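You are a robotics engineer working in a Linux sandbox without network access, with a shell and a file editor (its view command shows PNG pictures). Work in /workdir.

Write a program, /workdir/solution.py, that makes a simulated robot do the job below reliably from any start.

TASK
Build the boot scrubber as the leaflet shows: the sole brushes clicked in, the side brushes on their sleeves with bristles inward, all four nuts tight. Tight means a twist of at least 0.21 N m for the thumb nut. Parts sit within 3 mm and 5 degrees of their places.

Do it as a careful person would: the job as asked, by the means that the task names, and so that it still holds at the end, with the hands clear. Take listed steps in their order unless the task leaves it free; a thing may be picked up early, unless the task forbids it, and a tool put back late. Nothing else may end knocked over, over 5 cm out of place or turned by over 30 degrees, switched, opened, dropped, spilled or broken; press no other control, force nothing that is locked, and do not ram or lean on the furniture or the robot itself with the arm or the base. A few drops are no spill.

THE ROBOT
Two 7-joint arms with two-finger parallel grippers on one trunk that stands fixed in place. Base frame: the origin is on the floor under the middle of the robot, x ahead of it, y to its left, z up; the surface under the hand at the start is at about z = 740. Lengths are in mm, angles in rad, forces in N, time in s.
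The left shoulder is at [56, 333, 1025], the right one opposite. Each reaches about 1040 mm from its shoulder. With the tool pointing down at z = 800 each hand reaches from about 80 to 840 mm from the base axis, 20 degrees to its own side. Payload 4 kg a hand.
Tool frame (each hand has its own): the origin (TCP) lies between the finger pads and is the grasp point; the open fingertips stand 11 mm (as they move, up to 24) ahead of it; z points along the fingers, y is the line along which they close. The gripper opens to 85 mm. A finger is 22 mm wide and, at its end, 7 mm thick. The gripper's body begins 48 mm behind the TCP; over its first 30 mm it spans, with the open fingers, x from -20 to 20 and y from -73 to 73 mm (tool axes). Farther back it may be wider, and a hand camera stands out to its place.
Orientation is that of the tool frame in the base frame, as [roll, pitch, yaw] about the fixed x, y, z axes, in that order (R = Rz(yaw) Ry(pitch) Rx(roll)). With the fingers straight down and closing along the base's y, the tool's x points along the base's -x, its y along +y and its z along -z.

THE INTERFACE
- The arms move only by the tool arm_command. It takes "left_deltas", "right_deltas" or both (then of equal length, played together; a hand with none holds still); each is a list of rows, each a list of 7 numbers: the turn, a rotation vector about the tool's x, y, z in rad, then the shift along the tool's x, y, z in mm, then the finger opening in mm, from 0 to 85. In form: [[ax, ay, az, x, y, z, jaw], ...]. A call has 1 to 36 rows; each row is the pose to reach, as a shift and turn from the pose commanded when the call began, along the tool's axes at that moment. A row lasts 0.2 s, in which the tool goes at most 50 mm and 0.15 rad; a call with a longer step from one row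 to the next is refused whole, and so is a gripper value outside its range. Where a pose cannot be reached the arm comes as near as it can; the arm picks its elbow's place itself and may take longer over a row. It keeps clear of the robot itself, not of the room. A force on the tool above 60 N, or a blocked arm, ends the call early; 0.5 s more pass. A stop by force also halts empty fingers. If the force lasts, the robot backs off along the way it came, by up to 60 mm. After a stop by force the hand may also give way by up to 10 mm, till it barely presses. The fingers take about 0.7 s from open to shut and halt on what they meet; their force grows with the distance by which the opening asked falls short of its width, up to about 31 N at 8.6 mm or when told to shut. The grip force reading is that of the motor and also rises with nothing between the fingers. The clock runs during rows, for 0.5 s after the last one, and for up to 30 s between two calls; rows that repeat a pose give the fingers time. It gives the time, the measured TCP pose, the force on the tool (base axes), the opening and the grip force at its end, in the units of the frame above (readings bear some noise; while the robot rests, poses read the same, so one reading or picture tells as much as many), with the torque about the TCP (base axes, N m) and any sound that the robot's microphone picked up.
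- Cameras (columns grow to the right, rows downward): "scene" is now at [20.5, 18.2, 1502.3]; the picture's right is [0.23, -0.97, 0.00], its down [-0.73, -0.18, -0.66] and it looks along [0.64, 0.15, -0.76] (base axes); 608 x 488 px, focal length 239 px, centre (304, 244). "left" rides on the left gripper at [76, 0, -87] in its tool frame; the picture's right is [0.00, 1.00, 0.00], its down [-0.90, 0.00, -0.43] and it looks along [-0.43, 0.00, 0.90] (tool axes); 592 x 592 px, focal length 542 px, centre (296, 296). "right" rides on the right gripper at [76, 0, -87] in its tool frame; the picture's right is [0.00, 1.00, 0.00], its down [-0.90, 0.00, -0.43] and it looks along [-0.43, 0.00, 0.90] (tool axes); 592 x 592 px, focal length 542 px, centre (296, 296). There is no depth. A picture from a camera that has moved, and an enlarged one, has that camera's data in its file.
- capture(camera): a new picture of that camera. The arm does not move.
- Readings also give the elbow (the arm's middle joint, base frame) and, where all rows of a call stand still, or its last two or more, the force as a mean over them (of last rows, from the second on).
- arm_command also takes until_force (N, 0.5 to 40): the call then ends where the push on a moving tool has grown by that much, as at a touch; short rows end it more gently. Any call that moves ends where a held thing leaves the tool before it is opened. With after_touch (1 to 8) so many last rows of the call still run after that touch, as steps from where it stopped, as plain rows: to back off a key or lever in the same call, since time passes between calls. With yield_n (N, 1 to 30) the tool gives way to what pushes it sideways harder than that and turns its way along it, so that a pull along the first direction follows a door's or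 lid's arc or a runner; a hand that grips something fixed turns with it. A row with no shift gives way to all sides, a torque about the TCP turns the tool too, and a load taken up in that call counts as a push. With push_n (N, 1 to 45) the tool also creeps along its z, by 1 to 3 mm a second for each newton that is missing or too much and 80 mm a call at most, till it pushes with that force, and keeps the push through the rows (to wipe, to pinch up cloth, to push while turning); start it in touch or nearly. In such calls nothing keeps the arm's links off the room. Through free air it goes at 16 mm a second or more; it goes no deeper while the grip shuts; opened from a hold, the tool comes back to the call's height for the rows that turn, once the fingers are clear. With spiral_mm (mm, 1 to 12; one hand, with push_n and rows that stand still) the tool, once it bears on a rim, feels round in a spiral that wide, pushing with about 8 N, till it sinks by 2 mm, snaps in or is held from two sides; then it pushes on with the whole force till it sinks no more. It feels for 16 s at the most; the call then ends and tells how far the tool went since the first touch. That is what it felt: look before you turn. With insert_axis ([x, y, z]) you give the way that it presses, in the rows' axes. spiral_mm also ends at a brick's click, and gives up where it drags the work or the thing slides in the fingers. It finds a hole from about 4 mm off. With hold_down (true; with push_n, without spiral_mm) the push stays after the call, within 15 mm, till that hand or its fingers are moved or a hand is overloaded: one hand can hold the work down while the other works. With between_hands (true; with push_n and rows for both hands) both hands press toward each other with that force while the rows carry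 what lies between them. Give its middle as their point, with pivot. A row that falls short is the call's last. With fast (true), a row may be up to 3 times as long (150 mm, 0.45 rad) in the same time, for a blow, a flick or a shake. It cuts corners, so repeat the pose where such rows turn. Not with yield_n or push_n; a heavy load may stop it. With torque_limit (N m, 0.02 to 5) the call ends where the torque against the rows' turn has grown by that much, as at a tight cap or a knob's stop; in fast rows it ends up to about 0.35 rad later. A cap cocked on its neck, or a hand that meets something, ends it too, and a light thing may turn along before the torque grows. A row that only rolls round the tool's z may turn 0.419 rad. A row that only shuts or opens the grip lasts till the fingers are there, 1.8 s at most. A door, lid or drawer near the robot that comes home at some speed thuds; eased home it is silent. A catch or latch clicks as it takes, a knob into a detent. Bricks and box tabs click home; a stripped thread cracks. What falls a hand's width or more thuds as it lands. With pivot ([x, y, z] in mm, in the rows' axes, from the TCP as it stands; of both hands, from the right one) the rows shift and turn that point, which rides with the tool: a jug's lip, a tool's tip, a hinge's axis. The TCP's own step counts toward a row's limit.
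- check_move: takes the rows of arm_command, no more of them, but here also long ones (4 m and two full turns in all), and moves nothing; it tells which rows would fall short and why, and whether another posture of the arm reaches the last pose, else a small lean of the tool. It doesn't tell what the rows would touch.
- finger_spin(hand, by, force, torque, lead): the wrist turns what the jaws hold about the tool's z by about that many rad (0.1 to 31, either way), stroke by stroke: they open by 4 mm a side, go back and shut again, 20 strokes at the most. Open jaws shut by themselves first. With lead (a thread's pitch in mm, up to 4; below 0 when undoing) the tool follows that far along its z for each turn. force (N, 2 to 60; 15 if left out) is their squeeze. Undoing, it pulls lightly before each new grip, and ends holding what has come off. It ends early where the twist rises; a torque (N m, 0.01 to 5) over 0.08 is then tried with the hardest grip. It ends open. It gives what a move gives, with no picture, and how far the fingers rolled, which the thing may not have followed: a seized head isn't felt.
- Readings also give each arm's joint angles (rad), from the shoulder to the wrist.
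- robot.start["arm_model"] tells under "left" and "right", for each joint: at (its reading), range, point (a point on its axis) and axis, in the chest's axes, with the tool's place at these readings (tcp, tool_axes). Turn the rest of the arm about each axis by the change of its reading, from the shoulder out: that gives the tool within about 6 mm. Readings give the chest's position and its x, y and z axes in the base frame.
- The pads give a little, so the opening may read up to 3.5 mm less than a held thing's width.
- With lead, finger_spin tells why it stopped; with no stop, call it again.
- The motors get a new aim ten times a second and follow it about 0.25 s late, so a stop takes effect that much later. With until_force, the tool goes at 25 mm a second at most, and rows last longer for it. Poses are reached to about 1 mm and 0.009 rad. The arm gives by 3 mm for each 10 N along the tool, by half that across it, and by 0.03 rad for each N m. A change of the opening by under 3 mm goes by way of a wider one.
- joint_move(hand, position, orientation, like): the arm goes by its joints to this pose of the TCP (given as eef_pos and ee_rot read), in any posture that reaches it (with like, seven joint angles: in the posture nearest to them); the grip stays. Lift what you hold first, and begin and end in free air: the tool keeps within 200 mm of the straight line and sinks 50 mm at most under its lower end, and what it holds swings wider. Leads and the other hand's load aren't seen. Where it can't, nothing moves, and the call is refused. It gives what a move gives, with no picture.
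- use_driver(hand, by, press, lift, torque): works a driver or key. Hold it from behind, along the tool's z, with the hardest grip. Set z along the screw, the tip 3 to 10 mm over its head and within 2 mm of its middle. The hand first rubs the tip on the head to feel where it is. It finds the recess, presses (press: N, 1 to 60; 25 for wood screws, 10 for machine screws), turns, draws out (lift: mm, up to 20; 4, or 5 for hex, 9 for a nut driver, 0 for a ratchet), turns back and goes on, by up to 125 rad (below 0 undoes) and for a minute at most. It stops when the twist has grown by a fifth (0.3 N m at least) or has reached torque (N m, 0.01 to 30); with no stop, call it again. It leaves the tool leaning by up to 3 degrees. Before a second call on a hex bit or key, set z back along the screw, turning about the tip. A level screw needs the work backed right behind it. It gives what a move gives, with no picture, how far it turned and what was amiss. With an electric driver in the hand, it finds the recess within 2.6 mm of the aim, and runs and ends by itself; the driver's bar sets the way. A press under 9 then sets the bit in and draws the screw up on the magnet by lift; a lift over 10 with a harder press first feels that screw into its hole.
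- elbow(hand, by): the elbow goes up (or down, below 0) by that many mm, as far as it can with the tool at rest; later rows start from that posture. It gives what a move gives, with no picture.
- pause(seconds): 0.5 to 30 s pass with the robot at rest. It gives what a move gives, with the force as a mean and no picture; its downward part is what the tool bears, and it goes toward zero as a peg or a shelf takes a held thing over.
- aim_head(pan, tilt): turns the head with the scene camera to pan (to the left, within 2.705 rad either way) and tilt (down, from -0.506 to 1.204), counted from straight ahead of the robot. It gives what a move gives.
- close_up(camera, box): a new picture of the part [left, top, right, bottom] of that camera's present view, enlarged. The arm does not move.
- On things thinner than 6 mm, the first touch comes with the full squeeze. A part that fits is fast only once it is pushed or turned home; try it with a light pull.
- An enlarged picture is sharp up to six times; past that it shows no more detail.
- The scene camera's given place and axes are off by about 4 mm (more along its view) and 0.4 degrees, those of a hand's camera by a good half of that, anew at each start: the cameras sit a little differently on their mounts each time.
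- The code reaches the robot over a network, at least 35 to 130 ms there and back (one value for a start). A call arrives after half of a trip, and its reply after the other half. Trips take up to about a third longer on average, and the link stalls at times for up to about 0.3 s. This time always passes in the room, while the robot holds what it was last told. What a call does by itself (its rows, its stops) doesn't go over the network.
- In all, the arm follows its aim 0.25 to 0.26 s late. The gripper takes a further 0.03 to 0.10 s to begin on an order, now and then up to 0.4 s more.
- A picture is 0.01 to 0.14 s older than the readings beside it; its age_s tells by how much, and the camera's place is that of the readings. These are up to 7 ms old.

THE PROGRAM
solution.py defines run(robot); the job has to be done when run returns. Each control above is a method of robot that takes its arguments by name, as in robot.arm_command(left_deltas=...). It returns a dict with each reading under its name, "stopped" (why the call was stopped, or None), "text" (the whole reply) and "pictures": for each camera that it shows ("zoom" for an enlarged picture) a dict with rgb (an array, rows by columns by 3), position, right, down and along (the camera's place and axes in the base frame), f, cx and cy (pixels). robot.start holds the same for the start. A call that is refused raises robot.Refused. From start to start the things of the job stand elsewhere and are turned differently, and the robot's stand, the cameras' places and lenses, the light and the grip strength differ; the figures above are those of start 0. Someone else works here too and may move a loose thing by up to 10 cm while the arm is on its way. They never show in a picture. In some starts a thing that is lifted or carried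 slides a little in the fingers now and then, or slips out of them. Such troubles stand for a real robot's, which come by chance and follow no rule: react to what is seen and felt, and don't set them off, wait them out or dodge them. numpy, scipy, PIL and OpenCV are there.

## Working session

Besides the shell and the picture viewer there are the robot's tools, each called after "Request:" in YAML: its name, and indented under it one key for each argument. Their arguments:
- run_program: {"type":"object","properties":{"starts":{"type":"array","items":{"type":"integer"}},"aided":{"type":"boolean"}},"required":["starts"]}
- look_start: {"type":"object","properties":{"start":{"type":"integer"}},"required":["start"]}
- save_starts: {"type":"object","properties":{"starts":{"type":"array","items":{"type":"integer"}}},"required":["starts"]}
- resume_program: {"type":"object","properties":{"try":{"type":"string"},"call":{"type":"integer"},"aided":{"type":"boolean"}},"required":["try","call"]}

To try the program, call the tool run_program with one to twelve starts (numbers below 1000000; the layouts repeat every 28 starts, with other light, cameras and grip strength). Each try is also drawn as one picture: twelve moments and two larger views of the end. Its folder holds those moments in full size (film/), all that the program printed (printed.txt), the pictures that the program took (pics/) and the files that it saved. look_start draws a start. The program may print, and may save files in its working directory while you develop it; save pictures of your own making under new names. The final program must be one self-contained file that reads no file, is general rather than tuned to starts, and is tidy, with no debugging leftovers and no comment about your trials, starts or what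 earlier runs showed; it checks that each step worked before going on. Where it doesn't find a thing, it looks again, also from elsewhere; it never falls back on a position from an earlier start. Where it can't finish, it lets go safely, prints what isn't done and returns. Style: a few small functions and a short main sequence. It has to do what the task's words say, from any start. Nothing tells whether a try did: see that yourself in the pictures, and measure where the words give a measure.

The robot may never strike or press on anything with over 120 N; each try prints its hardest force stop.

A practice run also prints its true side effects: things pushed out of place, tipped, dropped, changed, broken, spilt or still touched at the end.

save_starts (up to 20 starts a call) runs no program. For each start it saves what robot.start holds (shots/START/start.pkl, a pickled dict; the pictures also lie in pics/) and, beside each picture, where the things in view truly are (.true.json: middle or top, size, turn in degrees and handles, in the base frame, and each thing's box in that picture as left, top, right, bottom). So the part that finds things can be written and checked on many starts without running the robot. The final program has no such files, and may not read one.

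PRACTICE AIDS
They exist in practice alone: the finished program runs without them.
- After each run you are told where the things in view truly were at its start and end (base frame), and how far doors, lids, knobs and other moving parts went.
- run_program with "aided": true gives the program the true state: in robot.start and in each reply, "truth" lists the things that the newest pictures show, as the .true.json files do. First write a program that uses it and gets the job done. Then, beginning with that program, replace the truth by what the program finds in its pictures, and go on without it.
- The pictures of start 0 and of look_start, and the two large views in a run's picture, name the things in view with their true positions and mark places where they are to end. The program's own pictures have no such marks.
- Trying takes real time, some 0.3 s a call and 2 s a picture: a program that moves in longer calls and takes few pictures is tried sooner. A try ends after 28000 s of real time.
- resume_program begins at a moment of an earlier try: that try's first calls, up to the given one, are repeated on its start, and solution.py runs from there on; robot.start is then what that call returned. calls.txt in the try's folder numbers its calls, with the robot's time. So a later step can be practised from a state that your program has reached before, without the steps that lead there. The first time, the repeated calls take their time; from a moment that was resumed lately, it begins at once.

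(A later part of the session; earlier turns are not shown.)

Request:
run_program:
  starts: [56,57,58,59,60,61,62,63,64,67,69,78]
  aided: true

```text
start 56: the program ran to its end; ended at 1696 s after 678 calls; force stops 0; side effects: none; picture: runs/020_start56/film.png
truly, at the start (base frame, mm): scrubber plate middle [500.0, 72.0, 799.0], turned -89.0 degrees; side brush middle [561.0, -142.0, 762.0], turned -176.0 degrees; side brush middle [447.0, -302.0, 762.0], turned 0.0 degrees; spacer sleeve middle [348.0, 173.0, 765.0], turned 147.0 degrees; spacer sleeve middle [665.0, 168.0, 765.0], turned 142.0 degrees; spacer sleeve middle [326.0, 400.0, 765.0], turned 125.0 degrees; spacer sleeve middle [606.0, 222.0, 765.0], turned 77.0 degrees; sole brush middle [378.0, 351.0, 762.0], turned 94.0 degrees; sole brush middle [484.0, 403.0, 762.0], turned -174.0 degrees; sole brush middle [479.0, 537.0, 762.0], turned 4.0 degrees; thumb nut middle [336.0, 4.0, 748.0], turned 37.0 degrees; thumb nut middle [684.0, 71.0, 748.0], turned -142.0 degrees; thumb nut middle [630.0, -365.0, 748.0], turned 35.0 degrees; thumb nut middle [651.0, 14.0, 748.0], turned -16.0 degrees; leaflet middle [839.0, 120.0, 873.0], turned -89.0 degrees
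truly, at the end (base frame, mm): scrubber plate middle [500.0, 71.0, 799.0], turned -88.0 degrees; side brush middle [498.0, 150.0, 821.0], turned -179.0 degrees; side brush middle [502.0, -7.0, 821.0], turned 2.0 degrees; spacer sleeve middle [437.0, -22.0, 774.0], turned 137.0 degrees; spacer sleeve middle [432.0, 162.0, 774.0], turned 123.0 degrees; spacer sleeve middle [564.0, 165.0, 774.0], turned 17.0 degrees; sole brush middle [500.0, 71.0, 772.0], turned 92.0 degrees; sole brush middle [566.0, 73.0, 772.0], turned 91.0 degrees; sole brush middle [434.0, 70.0, 772.0], turned -88.0 degrees; thumb nut middle [431.0, 162.0, 851.0], turned 83.0 degrees; thumb nut middle [563.0, 165.0, 851.0], turned 177.0 degrees; thumb nut middle [436.0, -22.0, 851.0], turned 4.0 degrees; thumb nut middle [568.0, -19.0, 851.0], turned -61.0 degrees

start 57: the program ran to its end; ended at 1990 s after 776 calls; force stops 0; side effects: none; picture: runs/020_start57/film.png
truly, at the start (base frame, mm): scrubber plate middle [585.0, -103.0, 799.0], turned -92.0 degrees; side brush middle [539.0, -274.0, 762.0], turned -1.0 degrees; side brush middle [605.0, -540.0, 762.0], turned 16.0 degrees; spacer sleeve middle [436.0, 287.0, 765.0], turned -160.0 degrees; spacer sleeve middle [426.0, -38.0, 765.0], turned -41.0 degrees; spacer sleeve middle [790.0, -38.0, 765.0], turned -31.0 degrees; spacer sleeve middle [870.0, 179.0, 765.0], turned 130.0 degrees; sole brush middle [738.0, 89.0, 762.0], turned -93.0 degrees; sole brush middle [609.0, 99.0, 762.0], turned -43.0 degrees; sole brush middle [454.0, 215.0, 762.0], turned 156.0 degrees; thumb nut middle [750.0, -271.0, 748.0], turned 38.0 degrees; thumb nut middle [667.0, -401.0, 748.0], turned -61.0 degrees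; thumb nut middle [615.0, -390.0, 748.0], turned -83.0 degrees; thumb nut middle [758.0, -336.0, 748.0], turned 110.0 degrees
truly, at the end (base frame, mm): scrubber plate middle [585.0, -103.0, 799.0], turned -92.0 degrees; side brush middle [587.0, -26.0, 821.0], turned 178.0 degrees; side brush middle [583.0, -181.0, 821.0], turned -2.0 degrees; spacer sleeve middle [522.0, -9.0, 774.0], turned 155.0 degrees; spacer sleeve middle [517.0, -193.0, 774.0], turned -66.0 degrees; spacer sleeve middle [648.0, -197.0, 774.0], turned -88.0 degrees; spacer sleeve middle [654.0, -14.0, 774.0], turned 66.0 degrees; sole brush middle [585.0, -103.0, 772.0], turned -92.0 degrees; sole brush middle [519.0, -101.0, 772.0], turned -92.0 degrees; sole brush middle [651.0, -105.0, 772.0], turned -92.0 degrees; thumb nut middle [522.0, -9.0, 851.0], turned 61.0 degrees; thumb nut middle [648.0, -197.0, 851.0], turned -88.0 degrees; thumb nut middle [516.0, -193.0, 851.0], turned -117.0 degrees; thumb nut middle [654.0, -13.0, 851.0], turned 85.0 degrees

start 58: the program ran to its end; ended at 1878 s after 789 calls; force stops 0; side effects: none; picture: runs/020_start58/film.png
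truly, at the start (base frame, mm): scrubber plate middle [436.0, -158.0, 799.0], turned 95.0 degrees; side brush middle [674.0, -198.0, 762.0], turned -82.0 degrees; side brush middle [792.0, -395.0, 762.0], turned 112.0 degrees; spacer sleeve middle [469.0, 23.0, 765.0], turned -150.0 degrees; spacer sleeve middle [408.0, 136.0, 765.0], turned 148.0 degrees; spacer sleeve middle [567.0, 176.0, 765.0], turned 178.0 degrees; spacer sleeve middle [706.0, 125.0, 765.0], turned -129.0 degrees; sole brush middle [338.0, 192.0, 762.0], turned 105.0 degrees; sole brush middle [478.0, 123.0, 762.0], turned 93.0 degrees; sole brush middle [638.0, 23.0, 762.0], turned 86.0 degrees; thumb nut middle [593.0, -212.0, 748.0], turned -48.0 degrees; thumb nut middle [416.0, -398.0, 748.0], turned -24.0 degrees; thumb nut middle [411.0, -455.0, 748.0], turned 60.0 degrees; thumb nut middle [524.0, -345.0, 748.0], turned -88.0 degrees; leaflet middle [848.0, -41.0, 873.0], turned -91.0 degrees
truly, at the end (base frame, mm): scrubber plate middle [436.0, -157.0, 799.0], turned 95.0 degrees; side brush middle [428.0, -80.0, 821.0], turned -175.0 degrees; side brush middle [442.0, -235.0, 821.0], turned 5.0 degrees; spacer sleeve middle [379.0, -255.0, 774.0], turned 150.0 degrees; spacer sleeve middle [362.0, -72.0, 774.0], turned 118.0 degrees; spacer sleeve middle [511.0, -243.0, 774.0], turned -175.0 degrees; sole brush middle [436.0, -157.0, 772.0], turned 95.0 degrees; sole brush middle [502.0, -152.0, 772.0], turned 95.0 degrees; sole brush middle [370.0, -163.0, 772.0], turned 95.0 degrees; thumb nut middle [510.0, -243.0, 851.0], turned -64.0 degrees; thumb nut middle [494.0, -60.0, 851.0], turned -41.0 degrees; thumb nut middle [362.0, -72.0, 851.0], turned 73.0 degrees; thumb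 nut middle [379.0, -255.0, 851.0], turned -66.0 degrees

start 59: the program ran to its end; ended at 1981 s after 783 calls; force stops 0; side effects: none; picture: runs/020_start59/film.png
truly, at the start (base frame, mm): scrubber plate middle [613.0, -58.0, 799.0], turned 107.0 degrees; side brush middle [444.0, -276.0, 762.0], turned 21.0 degrees; side brush middle [585.0, -467.0, 762.0], turned -45.0 degrees; spacer sleeve middle [410.0, 9.0, 765.0], turned 136.0 degrees; spacer sleeve middle [459.0, 388.0, 765.0], turned 39.0 degrees; spacer sleeve middle [729.0, 136.0, 765.0], turned -36.0 degrees; spacer sleeve middle [631.0, 120.0, 765.0], turned 118.0 degrees; sole brush middle [473.0, 168.0, 762.0], turned -157.0 degrees; sole brush middle [819.0, 196.0, 762.0], turned -96.0 degrees; sole brush middle [573.0, 207.0, 762.0], turned -96.0 degrees; thumb nut middle [653.0, -283.0, 748.0], turned -44.0 degrees; thumb nut middle [823.0, -368.0, 748.0], turned -168.0 degrees; thumb nut middle [626.0, -347.0, 748.0], turned 104.0 degrees; thumb nut middle [400.0, -414.0, 748.0], turned 9.0 degrees; leaflet middle [907.0, -109.0, 873.0], turned -93.0 degrees
truly, at the end (base frame, mm): scrubber plate middle [613.0, -58.0, 799.0], turned 107.0 degrees; side brush middle [636.0, -133.0, 821.0], turned 17.0 degrees; side brush middle [590.0, 17.0, 821.0], turned -163.0 degrees; spacer sleeve middle [576.0, -165.0, 774.0], turned 110.0 degrees; spacer sleeve middle [523.0, 10.0, 774.0], turned 8.0 degrees; spacer sleeve middle [703.0, -127.0, 774.0], turned -44.0 degrees; spacer sleeve middle [649.0, 50.0, 774.0], turned 152.0 degrees; sole brush middle [550.0, -77.0, 772.0], turned 107.0 degrees; sole brush middle [676.0, -39.0, 772.0], turned 107.0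 degrees; sole brush middle [613.0, -58.0, 772.0], turned -73.0 degrees; thumb nut middle [523.0, 10.0, 851.0], turned -59.0 degrees; thumb nut middle [649.0, 49.0, 851.0], turned -179.0 degrees; thumb nut middle [577.0, -165.0, 851.0], turned 83.0 degrees; thumb nut middle [703.0, -127.0, 851.0], turned 27.0 degrees; shoe nozzle middle [640.0, 925.0, 793.0], turned -90.0 degrees

start 60: the program ran to its end; ended at 2300 s after 983 calls; force stops 0; side effects: none; picture: runs/020_start60/film.png
truly, at the start (base frame, mm): scrubber plate middle [688.0, 15.0, 799.0], turned -116.0 degrees; side brush middle [562.0, -215.0, 762.0], turned -19.0 degrees; side brush middle [578.0, -434.0, 762.0], turned -165.0 degrees; spacer sleeve middle [619.0, 453.0, 765.0], turned 81.0 degrees; spacer sleeve middle [708.0, 265.0, 765.0], turned -127.0 degrees; spacer sleeve middle [753.0, 218.0, 765.0], turned 3.0 degrees; spacer sleeve middle [547.0, 459.0, 765.0], turned -68.0 degrees; sole brush middle [617.0, 233.0, 762.0], turned 174.0 degrees; sole brush middle [908.0, 209.0, 762.0], turned -171.0 degrees; sole brush middle [491.0, -19.0, 762.0], turned 101.0 degrees; thumb nut middle [868.0, -288.0, 748.0], turned -55.0 degrees; thumb nut middle [787.0, -262.0, 748.0], turned -13.0 degrees; thumb nut middle [753.0, -511.0, 748.0], turned -133.0 degrees; thumb nut middle [729.0, -371.0, 748.0], turned 67.0 degrees
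truly, at the end (base frame, mm): scrubber plate middle [627.0, 113.0, 799.0], turned -118.0 degrees; side brush middle [590.0, 44.0, 821.0], turned -28.0 degrees; side brush middle [663.0, 183.0, 821.0], turned 153.0 degrees; spacer sleeve middle [729.0, 165.0, 774.0], turned -138.0 degrees; spacer sleeve middle [611.0, 225.0, 774.0], turned 26.0 degrees; spacer sleeve middle [526.0, 62.0, 774.0], turned -126.0 degrees; sole brush middle [627.0, 113.0, 772.0], turned -117.0 degrees; sole brush middle [686.0, 83.0, 772.0], turned -117.0 degrees; sole brush middle [569.0, 144.0, 772.0], turned -117.0 degrees; thumb nut middle [643.0, 1.0, 851.0], turned -140.0 degrees; thumb nut middle [611.0, 225.0, 851.0], turned -8.0 degrees; thumb nut middle [728.0, 164.0, 851.0], turned -83.0 degrees; thumb nut middle [526.0, 62.0, 851.0], turned 79.0 degrees

start 61: the program ran to its end; ended at 1933 s after 800 calls; force stops 0; side effects: none; picture: runs/020_start61/film.png
truly, at the start (base frame, mm): scrubber plate middle [582.0, 107.0, 799.0], turned -7.0 degrees; side brush middle [786.0, -133.0, 762.0], turned -84.0 degrees; side brush middle [579.0, -249.0, 762.0], turned -158.0 degrees; spacer sleeve middle [445.0, 550.0, 765.0], turned 92.0 degrees; spacer sleeve middle [750.0, 291.0, 765.0], turned -60.0 degrees; spacer sleeve middle [601.0, 535.0, 765.0], turned -167.0 degrees; spacer sleeve middle [664.0, 267.0, 765.0], turned -50.0 degrees; sole brush middle [575.0, 332.0, 762.0], turned -60.0 degrees; sole brush middle [783.0, 378.0, 762.0], turned -2.0 degrees; sole brush middle [683.0, 556.0, 762.0], turned 114.0 degrees; thumb nut middle [629.0, -375.0, 748.0], turned -43.0 degrees; thumb nut middle [580.0, -53.0, 748.0], turned 141.0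 degrees; thumb nut middle [554.0, -384.0, 748.0], turned 26.0 degrees; thumb nut middle [608.0, -152.0, 748.0], turned 62.0 degrees
truly, at the end (base frame, mm): scrubber plate middle [582.0, 107.0, 799.0], turned -7.0 degrees; side brush middle [659.0, 97.0, 821.0], turned 83.0 degrees; side brush middle [505.0, 115.0, 821.0], turned -97.0 degrees; spacer sleeve middle [498.0, 183.0, 774.0], turned 34.0 degrees; spacer sleeve middle [666.0, 30.0, 774.0], turned -72.0 degrees; spacer sleeve middle [483.0, 52.0, 774.0], turned 151.0 degrees; spacer sleeve middle [682.0, 162.0, 774.0], turned -43.0 degrees; sole brush middle [590.0, 172.0, 772.0], turned -6.0 degrees; sole brush middle [582.0, 107.0, 772.0], turned -7.0 degrees; sole brush middle [575.0, 41.0, 772.0], turned 174.0 degrees; thumb nut middle [666.0, 31.0, 851.0], turned -18.0 degrees; thumb nut middle [498.0, 183.0, 851.0], turned 86.0 degrees; thumb nut middle [483.0, 52.0, 851.0], turned 73.0 degrees; thumb nut middle [681.0, 162.0, 851.0], turned 68.0 degrees

start 62: the program ran to its end; ended at 1754 s after 690 calls; force stops 0; side effects: none; picture: runs/020_start62/film.png
truly, at the start (base frame, mm): scrubber plate middle [609.0, 89.0, 799.0], turned -9.0 degrees; side brush middle [568.0, -111.0, 762.0], turned 9.0 degrees; side brush middle [488.0, -254.0, 762.0], turned -180.0 degrees; spacer sleeve middle [599.0, 391.0, 765.0], turned 88.0 degrees; spacer sleeve middle [700.0, 478.0, 765.0], turned -151.0 degrees; spacer sleeve middle [596.0, 536.0, 765.0], turned -23.0 degrees; spacer sleeve middle [436.0, 470.0, 773.0], turned 5.0 degrees; sole brush middle [466.0, 324.0, 762.0], turned -56.0 degrees; sole brush middle [547.0, 289.0, 762.0], turned -90.0 degrees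; sole brush middle [670.0, 305.0, 762.0], turned -144.0 degrees; thumb nut middle [645.0, -252.0, 748.0], turned 135.0 degrees; thumb nut middle [394.0, -117.0, 748.0], turned -128.0 degrees; thumb nut middle [734.0, -200.0, 748.0], turned -10.0 degrees; thumb nut middle [626.0, -312.0, 748.0], turned 33.0 degrees
truly, at the end (base frame, mm): scrubber plate middle [556.0, 103.0, 799.0], turned -9.0 degrees; side brush middle [633.0, 92.0, 821.0], turned 81.0 degrees; side brush middle [479.0, 116.0, 821.0], turned -99.0 degrees; spacer sleeve middle [475.0, 182.0, 774.0], turned 82.0 degrees; spacer sleeve middle [637.0, 24.0, 774.0], turned 167.0 degrees; spacer sleeve middle [455.0, 52.0, 774.0], turned -69.0 degrees; spacer sleeve middle [657.0, 154.0, 774.0], turned -45.0 degrees; sole brush middle [546.0, 38.0, 772.0], turned -9.0 degrees; sole brush middle [556.0, 103.0, 772.0], turned -9.0 degrees; sole brush middle [566.0, 168.0, 772.0], turned 171.0 degrees; thumb nut middle [637.0, 24.0, 851.0], turned -164.0 degrees; thumb nut middle [455.0, 52.0, 851.0], turned -108.0 degrees; thumb nut middle [657.0, 154.0, 851.0], turned 5.0 degrees; thumb nut middle [475.0, 182.0, 851.0], turned 26.0 degrees

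start 63: the program ran to its end; ended at 1827 s after 744 calls; force stops 0; side effects: none; picture: runs/020_start63/film.png
truly, at the start (base frame, mm): scrubber plate middle [498.0, -30.0, 799.0], turned -90.0 degrees; side brush middle [406.0, -202.0, 762.0], turned 178.0 degrees; side brush middle [457.0, -305.0, 762.0], turned -168.0 degrees; spacer sleeve middle [576.0, 156.0, 765.0], turned -107.0 degrees; spacer sleeve middle [624.0, 223.0, 765.0], turned 120.0 degrees; spacer sleeve middle [320.0, 31.0, 765.0], turned 158.0 degrees; spacer sleeve middle [329.0, 314.0, 765.0], turned -48.0 degrees; sole brush middle [466.0, 506.0, 762.0], turned -72.0 degrees; sole brush middle [325.0, 165.0, 762.0], turned -87.0 degrees; sole brush middle [690.0, 344.0, 762.0], turned 70.0 degrees; thumb nut middle [708.0, -75.0, 748.0], turned -15.0 degrees; thumb nut middle [660.0, -251.0, 748.0], turned 139.0 degrees; thumb nut middle [595.0, -277.0, 748.0], turned 146.0 degrees; thumb nut middle [375.0, -414.0, 748.0], turned -64.0 degrees
truly, at the end (base frame, mm): scrubber plate middle [498.0, -30.0, 799.0], turned -90.0 degrees; side brush middle [499.0, -108.0, 821.0], turned 1.0 degrees; side brush middle [498.0, 48.0, 821.0], turned -180.0 degrees; spacer sleeve middle [432.0, -123.0, 774.0], turned -98.0 degrees; spacer sleeve middle [564.0, 62.0, 774.0], turned 106.0 degrees; spacer sleeve middle [432.0, 62.0, 774.0], turned 172.0 degrees; spacer sleeve middle [564.0, -123.0, 774.0], turned 106.0 degrees; sole brush middle [564.0, -30.0, 772.0], turned 90.0 degrees; sole brush middle [432.0, -30.0, 772.0], turned -90.0 degrees; sole brush middle [498.0, -30.0, 772.0], turned -90.0 degrees; thumb nut middle [432.0, 62.0, 851.0], turned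 -76.0 degrees; thumb nut middle [564.0, -122.0, 851.0], turned 112.0 degrees; thumb nut middle [432.0, -122.0, 851.0], turned 121.0 degrees; thumb nut middle [564.0, 62.0, 851.0], turned -64.0 degrees; shoe nozzle middle [590.0, 975.0, 793.0], turned -90.0 degrees

start 64: the program ran to its end; ended at 2290 s after 1023 calls; force stops 0; side effects: none; picture: runs/020_start64/film.png
truly, at the start (base frame, mm): scrubber plate middle [560.0, -138.0, 799.0], turned -175.0 degrees; side brush middle [548.0, -479.0, 762.0], turned -17.0 degrees; side brush middle [783.0, -277.0, 762.0], turned 109.0 degrees; spacer sleeve middle [589.0, 340.0, 773.0], turned -83.0 degrees; spacer sleeve middle [659.0, 142.0, 765.0], turned 21.0 degrees; spacer sleeve middle [477.0, 234.0, 765.0], turned -145.0 degrees; spacer sleeve middle [654.0, 196.0, 765.0], turned 63.0 degrees; sole brush middle [529.0, 151.0, 762.0], turned -174.0 degrees; sole brush middle [771.0, 25.0, 762.0], turned -140.0 degrees; sole brush middle [755.0, 364.0, 762.0], turned -39.0 degrees; thumb nut middle [595.0, -302.0, 748.0], turned -175.0 degrees; thumb nut middle [742.0, -474.0, 748.0], turned 140.0 degrees; thumb nut middle [760.0, -69.0, 748.0], turned 84.0 degrees; thumb nut middle [485.0, -305.0, 748.0], turned -150.0 degrees
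truly, at the end (base frame, mm): scrubber plate middle [560.0, -138.0, 799.0], turned -175.0 degrees; side brush middle [638.0, -132.0, 821.0], turned 95.0 degrees; side brush middle [481.0, -145.0, 821.0], turned -85.0 degrees; spacer sleeve middle [646.0, -65.0, 774.0], turned 139.0 degrees; spacer sleeve middle [474.0, -211.0, 774.0], turned 10.0 degrees; spacer sleeve middle [463.0, -80.0, 774.0], turned -176.0 degrees; spacer sleeve middle [657.0, -196.0, 774.0], turned 4.0 degrees; sole brush middle [555.0, -72.0, 772.0], turned -175.0 degrees; sole brush middle [560.0, -138.0, 772.0], turned -175.0 degrees; sole brush middle [565.0, -204.0, 772.0], turned 5.0 degrees; thumb nut middle [474.0, -211.0, 851.0], turned 158.0 degrees; thumb nut middle [646.0, -65.0, 851.0], turned 176.0 degrees; thumb nut middle [463.0, -80.0, 851.0], turned 156.0 degrees; thumb nut middle [657.0, -196.0, 851.0], turned 159.0 degrees

start 67: the program ran to its end; ended at 1835 s after 764 calls; force stops 0; side effects: none; picture: runs/020_start67/film.png
truly, at the start (base frame, mm): scrubber plate middle [593.0, -144.0, 799.0], turned 95.0 degrees; side brush middle [762.0, -93.0, 762.0], turned -93.0 degrees; side brush middle [523.0, -519.0, 762.0], turned 52.0 degrees; spacer sleeve middle [480.0, 26.0, 765.0], turned -76.0 degrees; spacer sleeve middle [777.0, 204.0, 765.0], turned -38.0 degrees; spacer sleeve middle [621.0, 37.0, 765.0], turned -94.0 degrees; spacer sleeve middle [457.0, 192.0, 765.0], turned -168.0 degrees; sole brush middle [649.0, 146.0, 762.0], turned 49.0 degrees; sole brush middle [536.0, 160.0, 762.0], turned 71.0 degrees; sole brush middle [572.0, 320.0, 762.0], turned -3.0 degrees; thumb nut middle [428.0, -230.0, 748.0], turned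 -118.0 degrees; thumb nut middle [554.0, -360.0, 748.0], turned -74.0 degrees; thumb nut middle [458.0, -310.0, 748.0], turned -129.0 degrees; thumb nut middle [897.0, -475.0, 748.0], turned 103.0 degrees
truly, at the end (base frame, mm): scrubber plate middle [593.0, -143.0, 799.0], turned 95.0 degrees; side brush middle [585.0, -66.0, 821.0], turned -174.0 degrees; side brush middle [601.0, -221.0, 821.0], turned 6.0 degrees; spacer sleeve middle [536.0, -241.0, 774.0], turned -138.0 degrees; spacer sleeve middle [650.0, -46.0, 774.0], turned -81.0 degrees; spacer sleeve middle [668.0, -229.0, 774.0], turned -139.0 degrees; spacer sleeve middle [519.0, -58.0, 774.0], turned 176.0 degrees; sole brush middle [527.0, -150.0, 772.0], turned -84.0 degrees; sole brush middle [659.0, -137.0, 772.0], turned 95.0 degrees; sole brush middle [593.0, -143.0, 772.0], turned 96.0 degrees; thumb nut middle [667.0, -229.0, 851.0], turned -177.0 degrees; thumb nut middle [536.0, -241.0, 851.0], turned -96.0 degrees; thumb nut middle [518.0, -58.0, 851.0], turned -177.0 degrees; thumb nut middle [650.0, -46.0, 851.0], turned 157.0 degrees; shoe nozzle middle [690.0, 875.0, 793.0], turned -90.0 degrees

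start 69: the program ran to its end; ended at 69 s after 84 calls; force stops 0; side effects: none; picture: runs/020_start69/film.png
truly, at the start (base frame, mm): scrubber plate middle [487.0, 53.0, 799.0], turned -92.0 degrees; side brush middle [492.0, -149.0, 762.0], turned 171.0 degrees; side brush middle [519.0, -352.0, 762.0], turned 70.0 degrees; spacer sleeve middle [456.0, 395.0, 765.0], turned -101.0 degrees; spacer sleeve middle [482.0, 525.0, 750.0], turned 177.0 degrees; spacer sleeve middle [700.0, 365.0, 765.0], turned 141.0 degrees; spacer sleeve middle [381.0, 524.0, 765.0], turned 53.0 degrees; sole brush middle [467.0, 293.0, 762.0], turned -117.0 degrees; sole brush middle [664.0, 302.0, 762.0], turned -174.0 degrees; sole brush middle [693.0, 110.0, 762.0], turned -54.0 degrees; thumb nut middle [729.0, -204.0, 748.0], turned -38.0 degrees; thumb nut middle [740.0, -126.0, 748.0], turned 39.0 degrees; thumb nut middle [734.0, -63.0, 748.0], turned -60.0 degrees; thumb nut middle [646.0, -117.0, 748.0], turned -23.0 degrees
truly, at the end (base frame, mm): scrubber plate middle [487.0, 53.0, 799.0], turned -92.0 degrees; side brush middle [492.0, -149.0, 762.0], turned 171.0 degrees; side brush middle [519.0, -352.0, 762.0], turned 70.0 degrees; spacer sleeve middle [456.0, 395.0, 765.0], turned -101.0 degrees; spacer sleeve middle [482.0, 525.0, 750.0], turned 177.0 degrees; spacer sleeve middle [700.0, 365.0, 765.0], turned 141.0 degrees; spacer sleeve middle [381.0, 524.0, 765.0], turned 53.0 degrees; sole brush middle [467.0, 293.0, 762.0], turned -117.0 degrees; sole brush middle [664.0, 302.0, 762.0], turned -174.0 degrees; sole brush middle [693.0, 110.0, 762.0], turned -54.0 degrees; thumb nut middle [729.0, -204.0, 748.0], turned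 -38.0 degrees; thumb nut middle [740.0, -126.0, 748.0], turned 39.0 degrees; thumb nut middle [734.0, -63.0, 748.0], turned -60.0 degrees; thumb nut middle [646.0, -117.0, 748.0], turned -23.0 degrees
  ~~~~~~~^^^^^^^^^^^^^^^^^^^^^^^^^^^^^^^^^^^^^^^^^^^^^^^^^^
  File "solution.py", line 1263, in persist
    print("trouble:", trouble)
    ~~~~~^^^^^^^^^^^^^^^^^^^^^
  File "solution.py", line 1381, in print
    if 'slipped' not in s and 'DROPPED' not in s and (SEEN[-12:].count(s) > 3 or 'is to be found' in s and SEEN.count(s) > 1): raise RuntimeError('dev abort: ' + s)
                                                                                                                               ^^^^^^^^^^^^^^^^^^^^^^^^^^^^^^^^^^^^^
RuntimeError: dev abort: trouble: the plate is not to be seen

start 78: the program ran to its end; ended at 2281 s after 981 calls; force stops 0; side effects: none; picture: runs/020_start78/film.png
truly, at the start (base frame, mm): scrubber plate middle [704.0, -24.0, 799.0], turned 176.0 degrees; side brush middle [475.0, -108.0, 762.0], turned 116.0 degrees; side brush middle [532.0, -363.0, 762.0], turned 166.0 degrees; spacer sleeve middle [433.0, 169.0, 765.0], turned -70.0 degrees; spacer sleeve middle [560.0, 141.0, 765.0], turned -124.0 degrees; spacer sleeve middle [660.0, 225.0, 765.0], turned 40.0 degrees; spacer sleeve middle [631.0, 147.0, 765.0], turned -69.0 degrees; sole brush middle [792.0, 412.0, 762.0], turned -59.0 degrees; sole brush middle [509.0, 238.0, 762.0], turned 65.0 degrees; sole brush middle [754.0, 233.0, 762.0], turned 60.0 degrees; thumb nut middle [489.0, 68.0, 748.0], turned 85.0 degrees; thumb nut middle [646.0, -221.0, 748.0], turned -164.0 degrees; thumb nut middle [749.0, -518.0, 748.0], turned 103.0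 degrees; thumb nut middle [631.0, -451.0, 748.0], turned -124.0 degrees
truly, at the end (base frame, mm): scrubber plate middle [584.0, -13.0, 799.0], turned 175.0 degrees; side brush middle [663.0, -20.0, 821.0], turned 85.0 degrees; side brush middle [506.0, -6.0, 821.0], turned -95.0 degrees; spacer sleeve middle [498.0, 60.0, 774.0], turned -80.0 degrees; spacer sleeve middle [671.0, -86.0, 774.0], turned -158.0 degrees; spacer sleeve middle [682.0, 45.0, 774.0], turned 10.0 degrees; spacer sleeve middle [487.0, -72.0, 774.0], turned -89.0 degrees; sole brush middle [584.0, -13.0, 772.0], turned -5.0 degrees; sole brush middle [590.0, 53.0, 772.0], turned -5.0 degrees; sole brush middle [579.0, -79.0, 772.0], turned -4.0 degrees; thumb nut middle [671.0, -86.0, 851.0], turned 116.0 degrees; thumb nut middle [498.0, 60.0, 851.0], turned -92.0 degrees; thumb nut middle [682.0, 45.0, 851.0], turned 123.0 degrees; thumb nut middle [487.0, -71.0, 851.0], turned -53.0 degrees
```

```bash
cd /workdir; ls; ls runs | tail -20; cat dev/sum.sh; dev/sum.sh 020 2>&1 | cut -c1-200 | head -80
```

```text
__pycache__
dev
mont.py
pics
runs
shots
solution.py
start0
tab.py
018_start37
018_start38
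018_start46
018_start54
018_start55
019_start38
019_start54
019_start55
020_start56
020_start57
020_start58
020_start59
020_start60
020_start61
020_start62
020_start63
020_start64
020_start67
020_start69
020_start78
#!/bin/sh
# sum.sh NNN : one block per start
for d in /workdir/runs/$1_start*; do echo "== $(basename $d) $(tail -1 $d/log.txt | cut -c1-20) ins $(grep -c '> insert' $d/log.txt) rel $(grep -c '> set_down' $d/log.txt) spiral $(grep -c push_n $d/log.txt) $(grep -o 'heard: [a-z]*' $d/log.txt | sort | uniq -c | tr -s ' \n' ' ')"; grep "PRINT\|Error\|File" $d/log.txt | sed 's/ *PRINT//; s/trouble: //' | cut -c1-110; done
== 020_start56  1696.3 cpu 84.94488 ins 13 rel 0 spiral 0  3 heard: snap 
 1602.2 The boot scrubber is built.
== 020_start57  1989.9 cpu 82.19028 ins 13 rel 4 spiral 0  3 heard: snap 
 1916.9 The boot scrubber is built.
== 020_start58  1878.1 cpu 119.4201 ins 13 rel 2 spiral 0  3 heard: snap 1 heard: thud 
  280.3 a sole brush is not where it was
  832.6 a nut slipped from the fingers
 1804.5 The boot scrubber is built.
== 020_start59  1980.5 cpu 115.3736 ins 13 rel 3 spiral 0  3 heard: snap 
  262.0 a sole brush is not where it was
 1895.8 The boot scrubber is built.
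== 020_start60  2300.0 cpu 205.4289 ins 13 rel 8 spiral 0  3 heard: snap 
  222.9 a sole brush is not where it was
 2233.6 The boot scrubber is built.
== 020_start61  1933.1 cpu 91.84363 ins 13 rel 4 spiral 0  3 heard: snap 
 1857.7 The boot scrubber is built.
== 020_start62  1753.8 cpu 105.1549 ins 13 rel 1 spiral 0  3 heard: snap 
 1683.2 The boot scrubber is built.
== 020_start63  1827.1 cpu 109.8333 ins 13 rel 2 spiral 1  3 heard: snap 1 heard: thud 
  336.0 a sleeve slipped from the fingers
  514.9 a sleeve slipped from the fingers
 1747.6 The boot scrubber is built.
== 020_start64  2289.8 cpu 142.7015 ins 14 rel 9 spiral 0  3 heard: snap 1 heard: thud 
  246.8 a sole brush has shifted too far in the fingers
  977.7 a nut slipped from the fingers
 1075.2 a nut slipped from the fingers
 2214.9 The boot scrubber is built.
== 020_start67  1834.6 cpu 83.26973 ins 13 rel 3 spiral 0  3 heard: snap 
 1761.8 The boot scrubber is built.
== 020_start69    69.1 cpu 21.03498 ins 0 rel 0 spiral 0 
   37.6 the plate is not to be seen
   47.9 the plate is not to be seen
   58.3 the plate is not to be seen
   69.1 the plate is not to be seen
  File "solution.py", line 1261, in persist
  File "solution.py", line 1251, in recover
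  File "solution.py", line 1315, in g
  File "solution.py", line 800, in survey
  File "solution.py", line 793, in find_plate
  File "solution.py", line 1375, in run
  File "solution.py", line 1282, in run
  File "solution.py", line 1263, in persist
  File "solution.py", line 1381, in print
    if 'slipped' not in s and 'DROPPED' not in s and (SEEN[-12:].count(s) > 3 or 'is to be found' in s and SEE
RuntimeError: dev abort: the plate is not to be seen
== 020_start78  2280.8 cpu 188.4409 ins 13 rel 4 spiral 0  3 heard: snap 
  428.7 a sole brush slipped from the fingers
  829.9 a side brush slipped from the fingers
  897.8 a side brush slipped from the fingers
 1007.4 a side brush slipped from the fingers
 2183.3 The boot scrubber is built.
```

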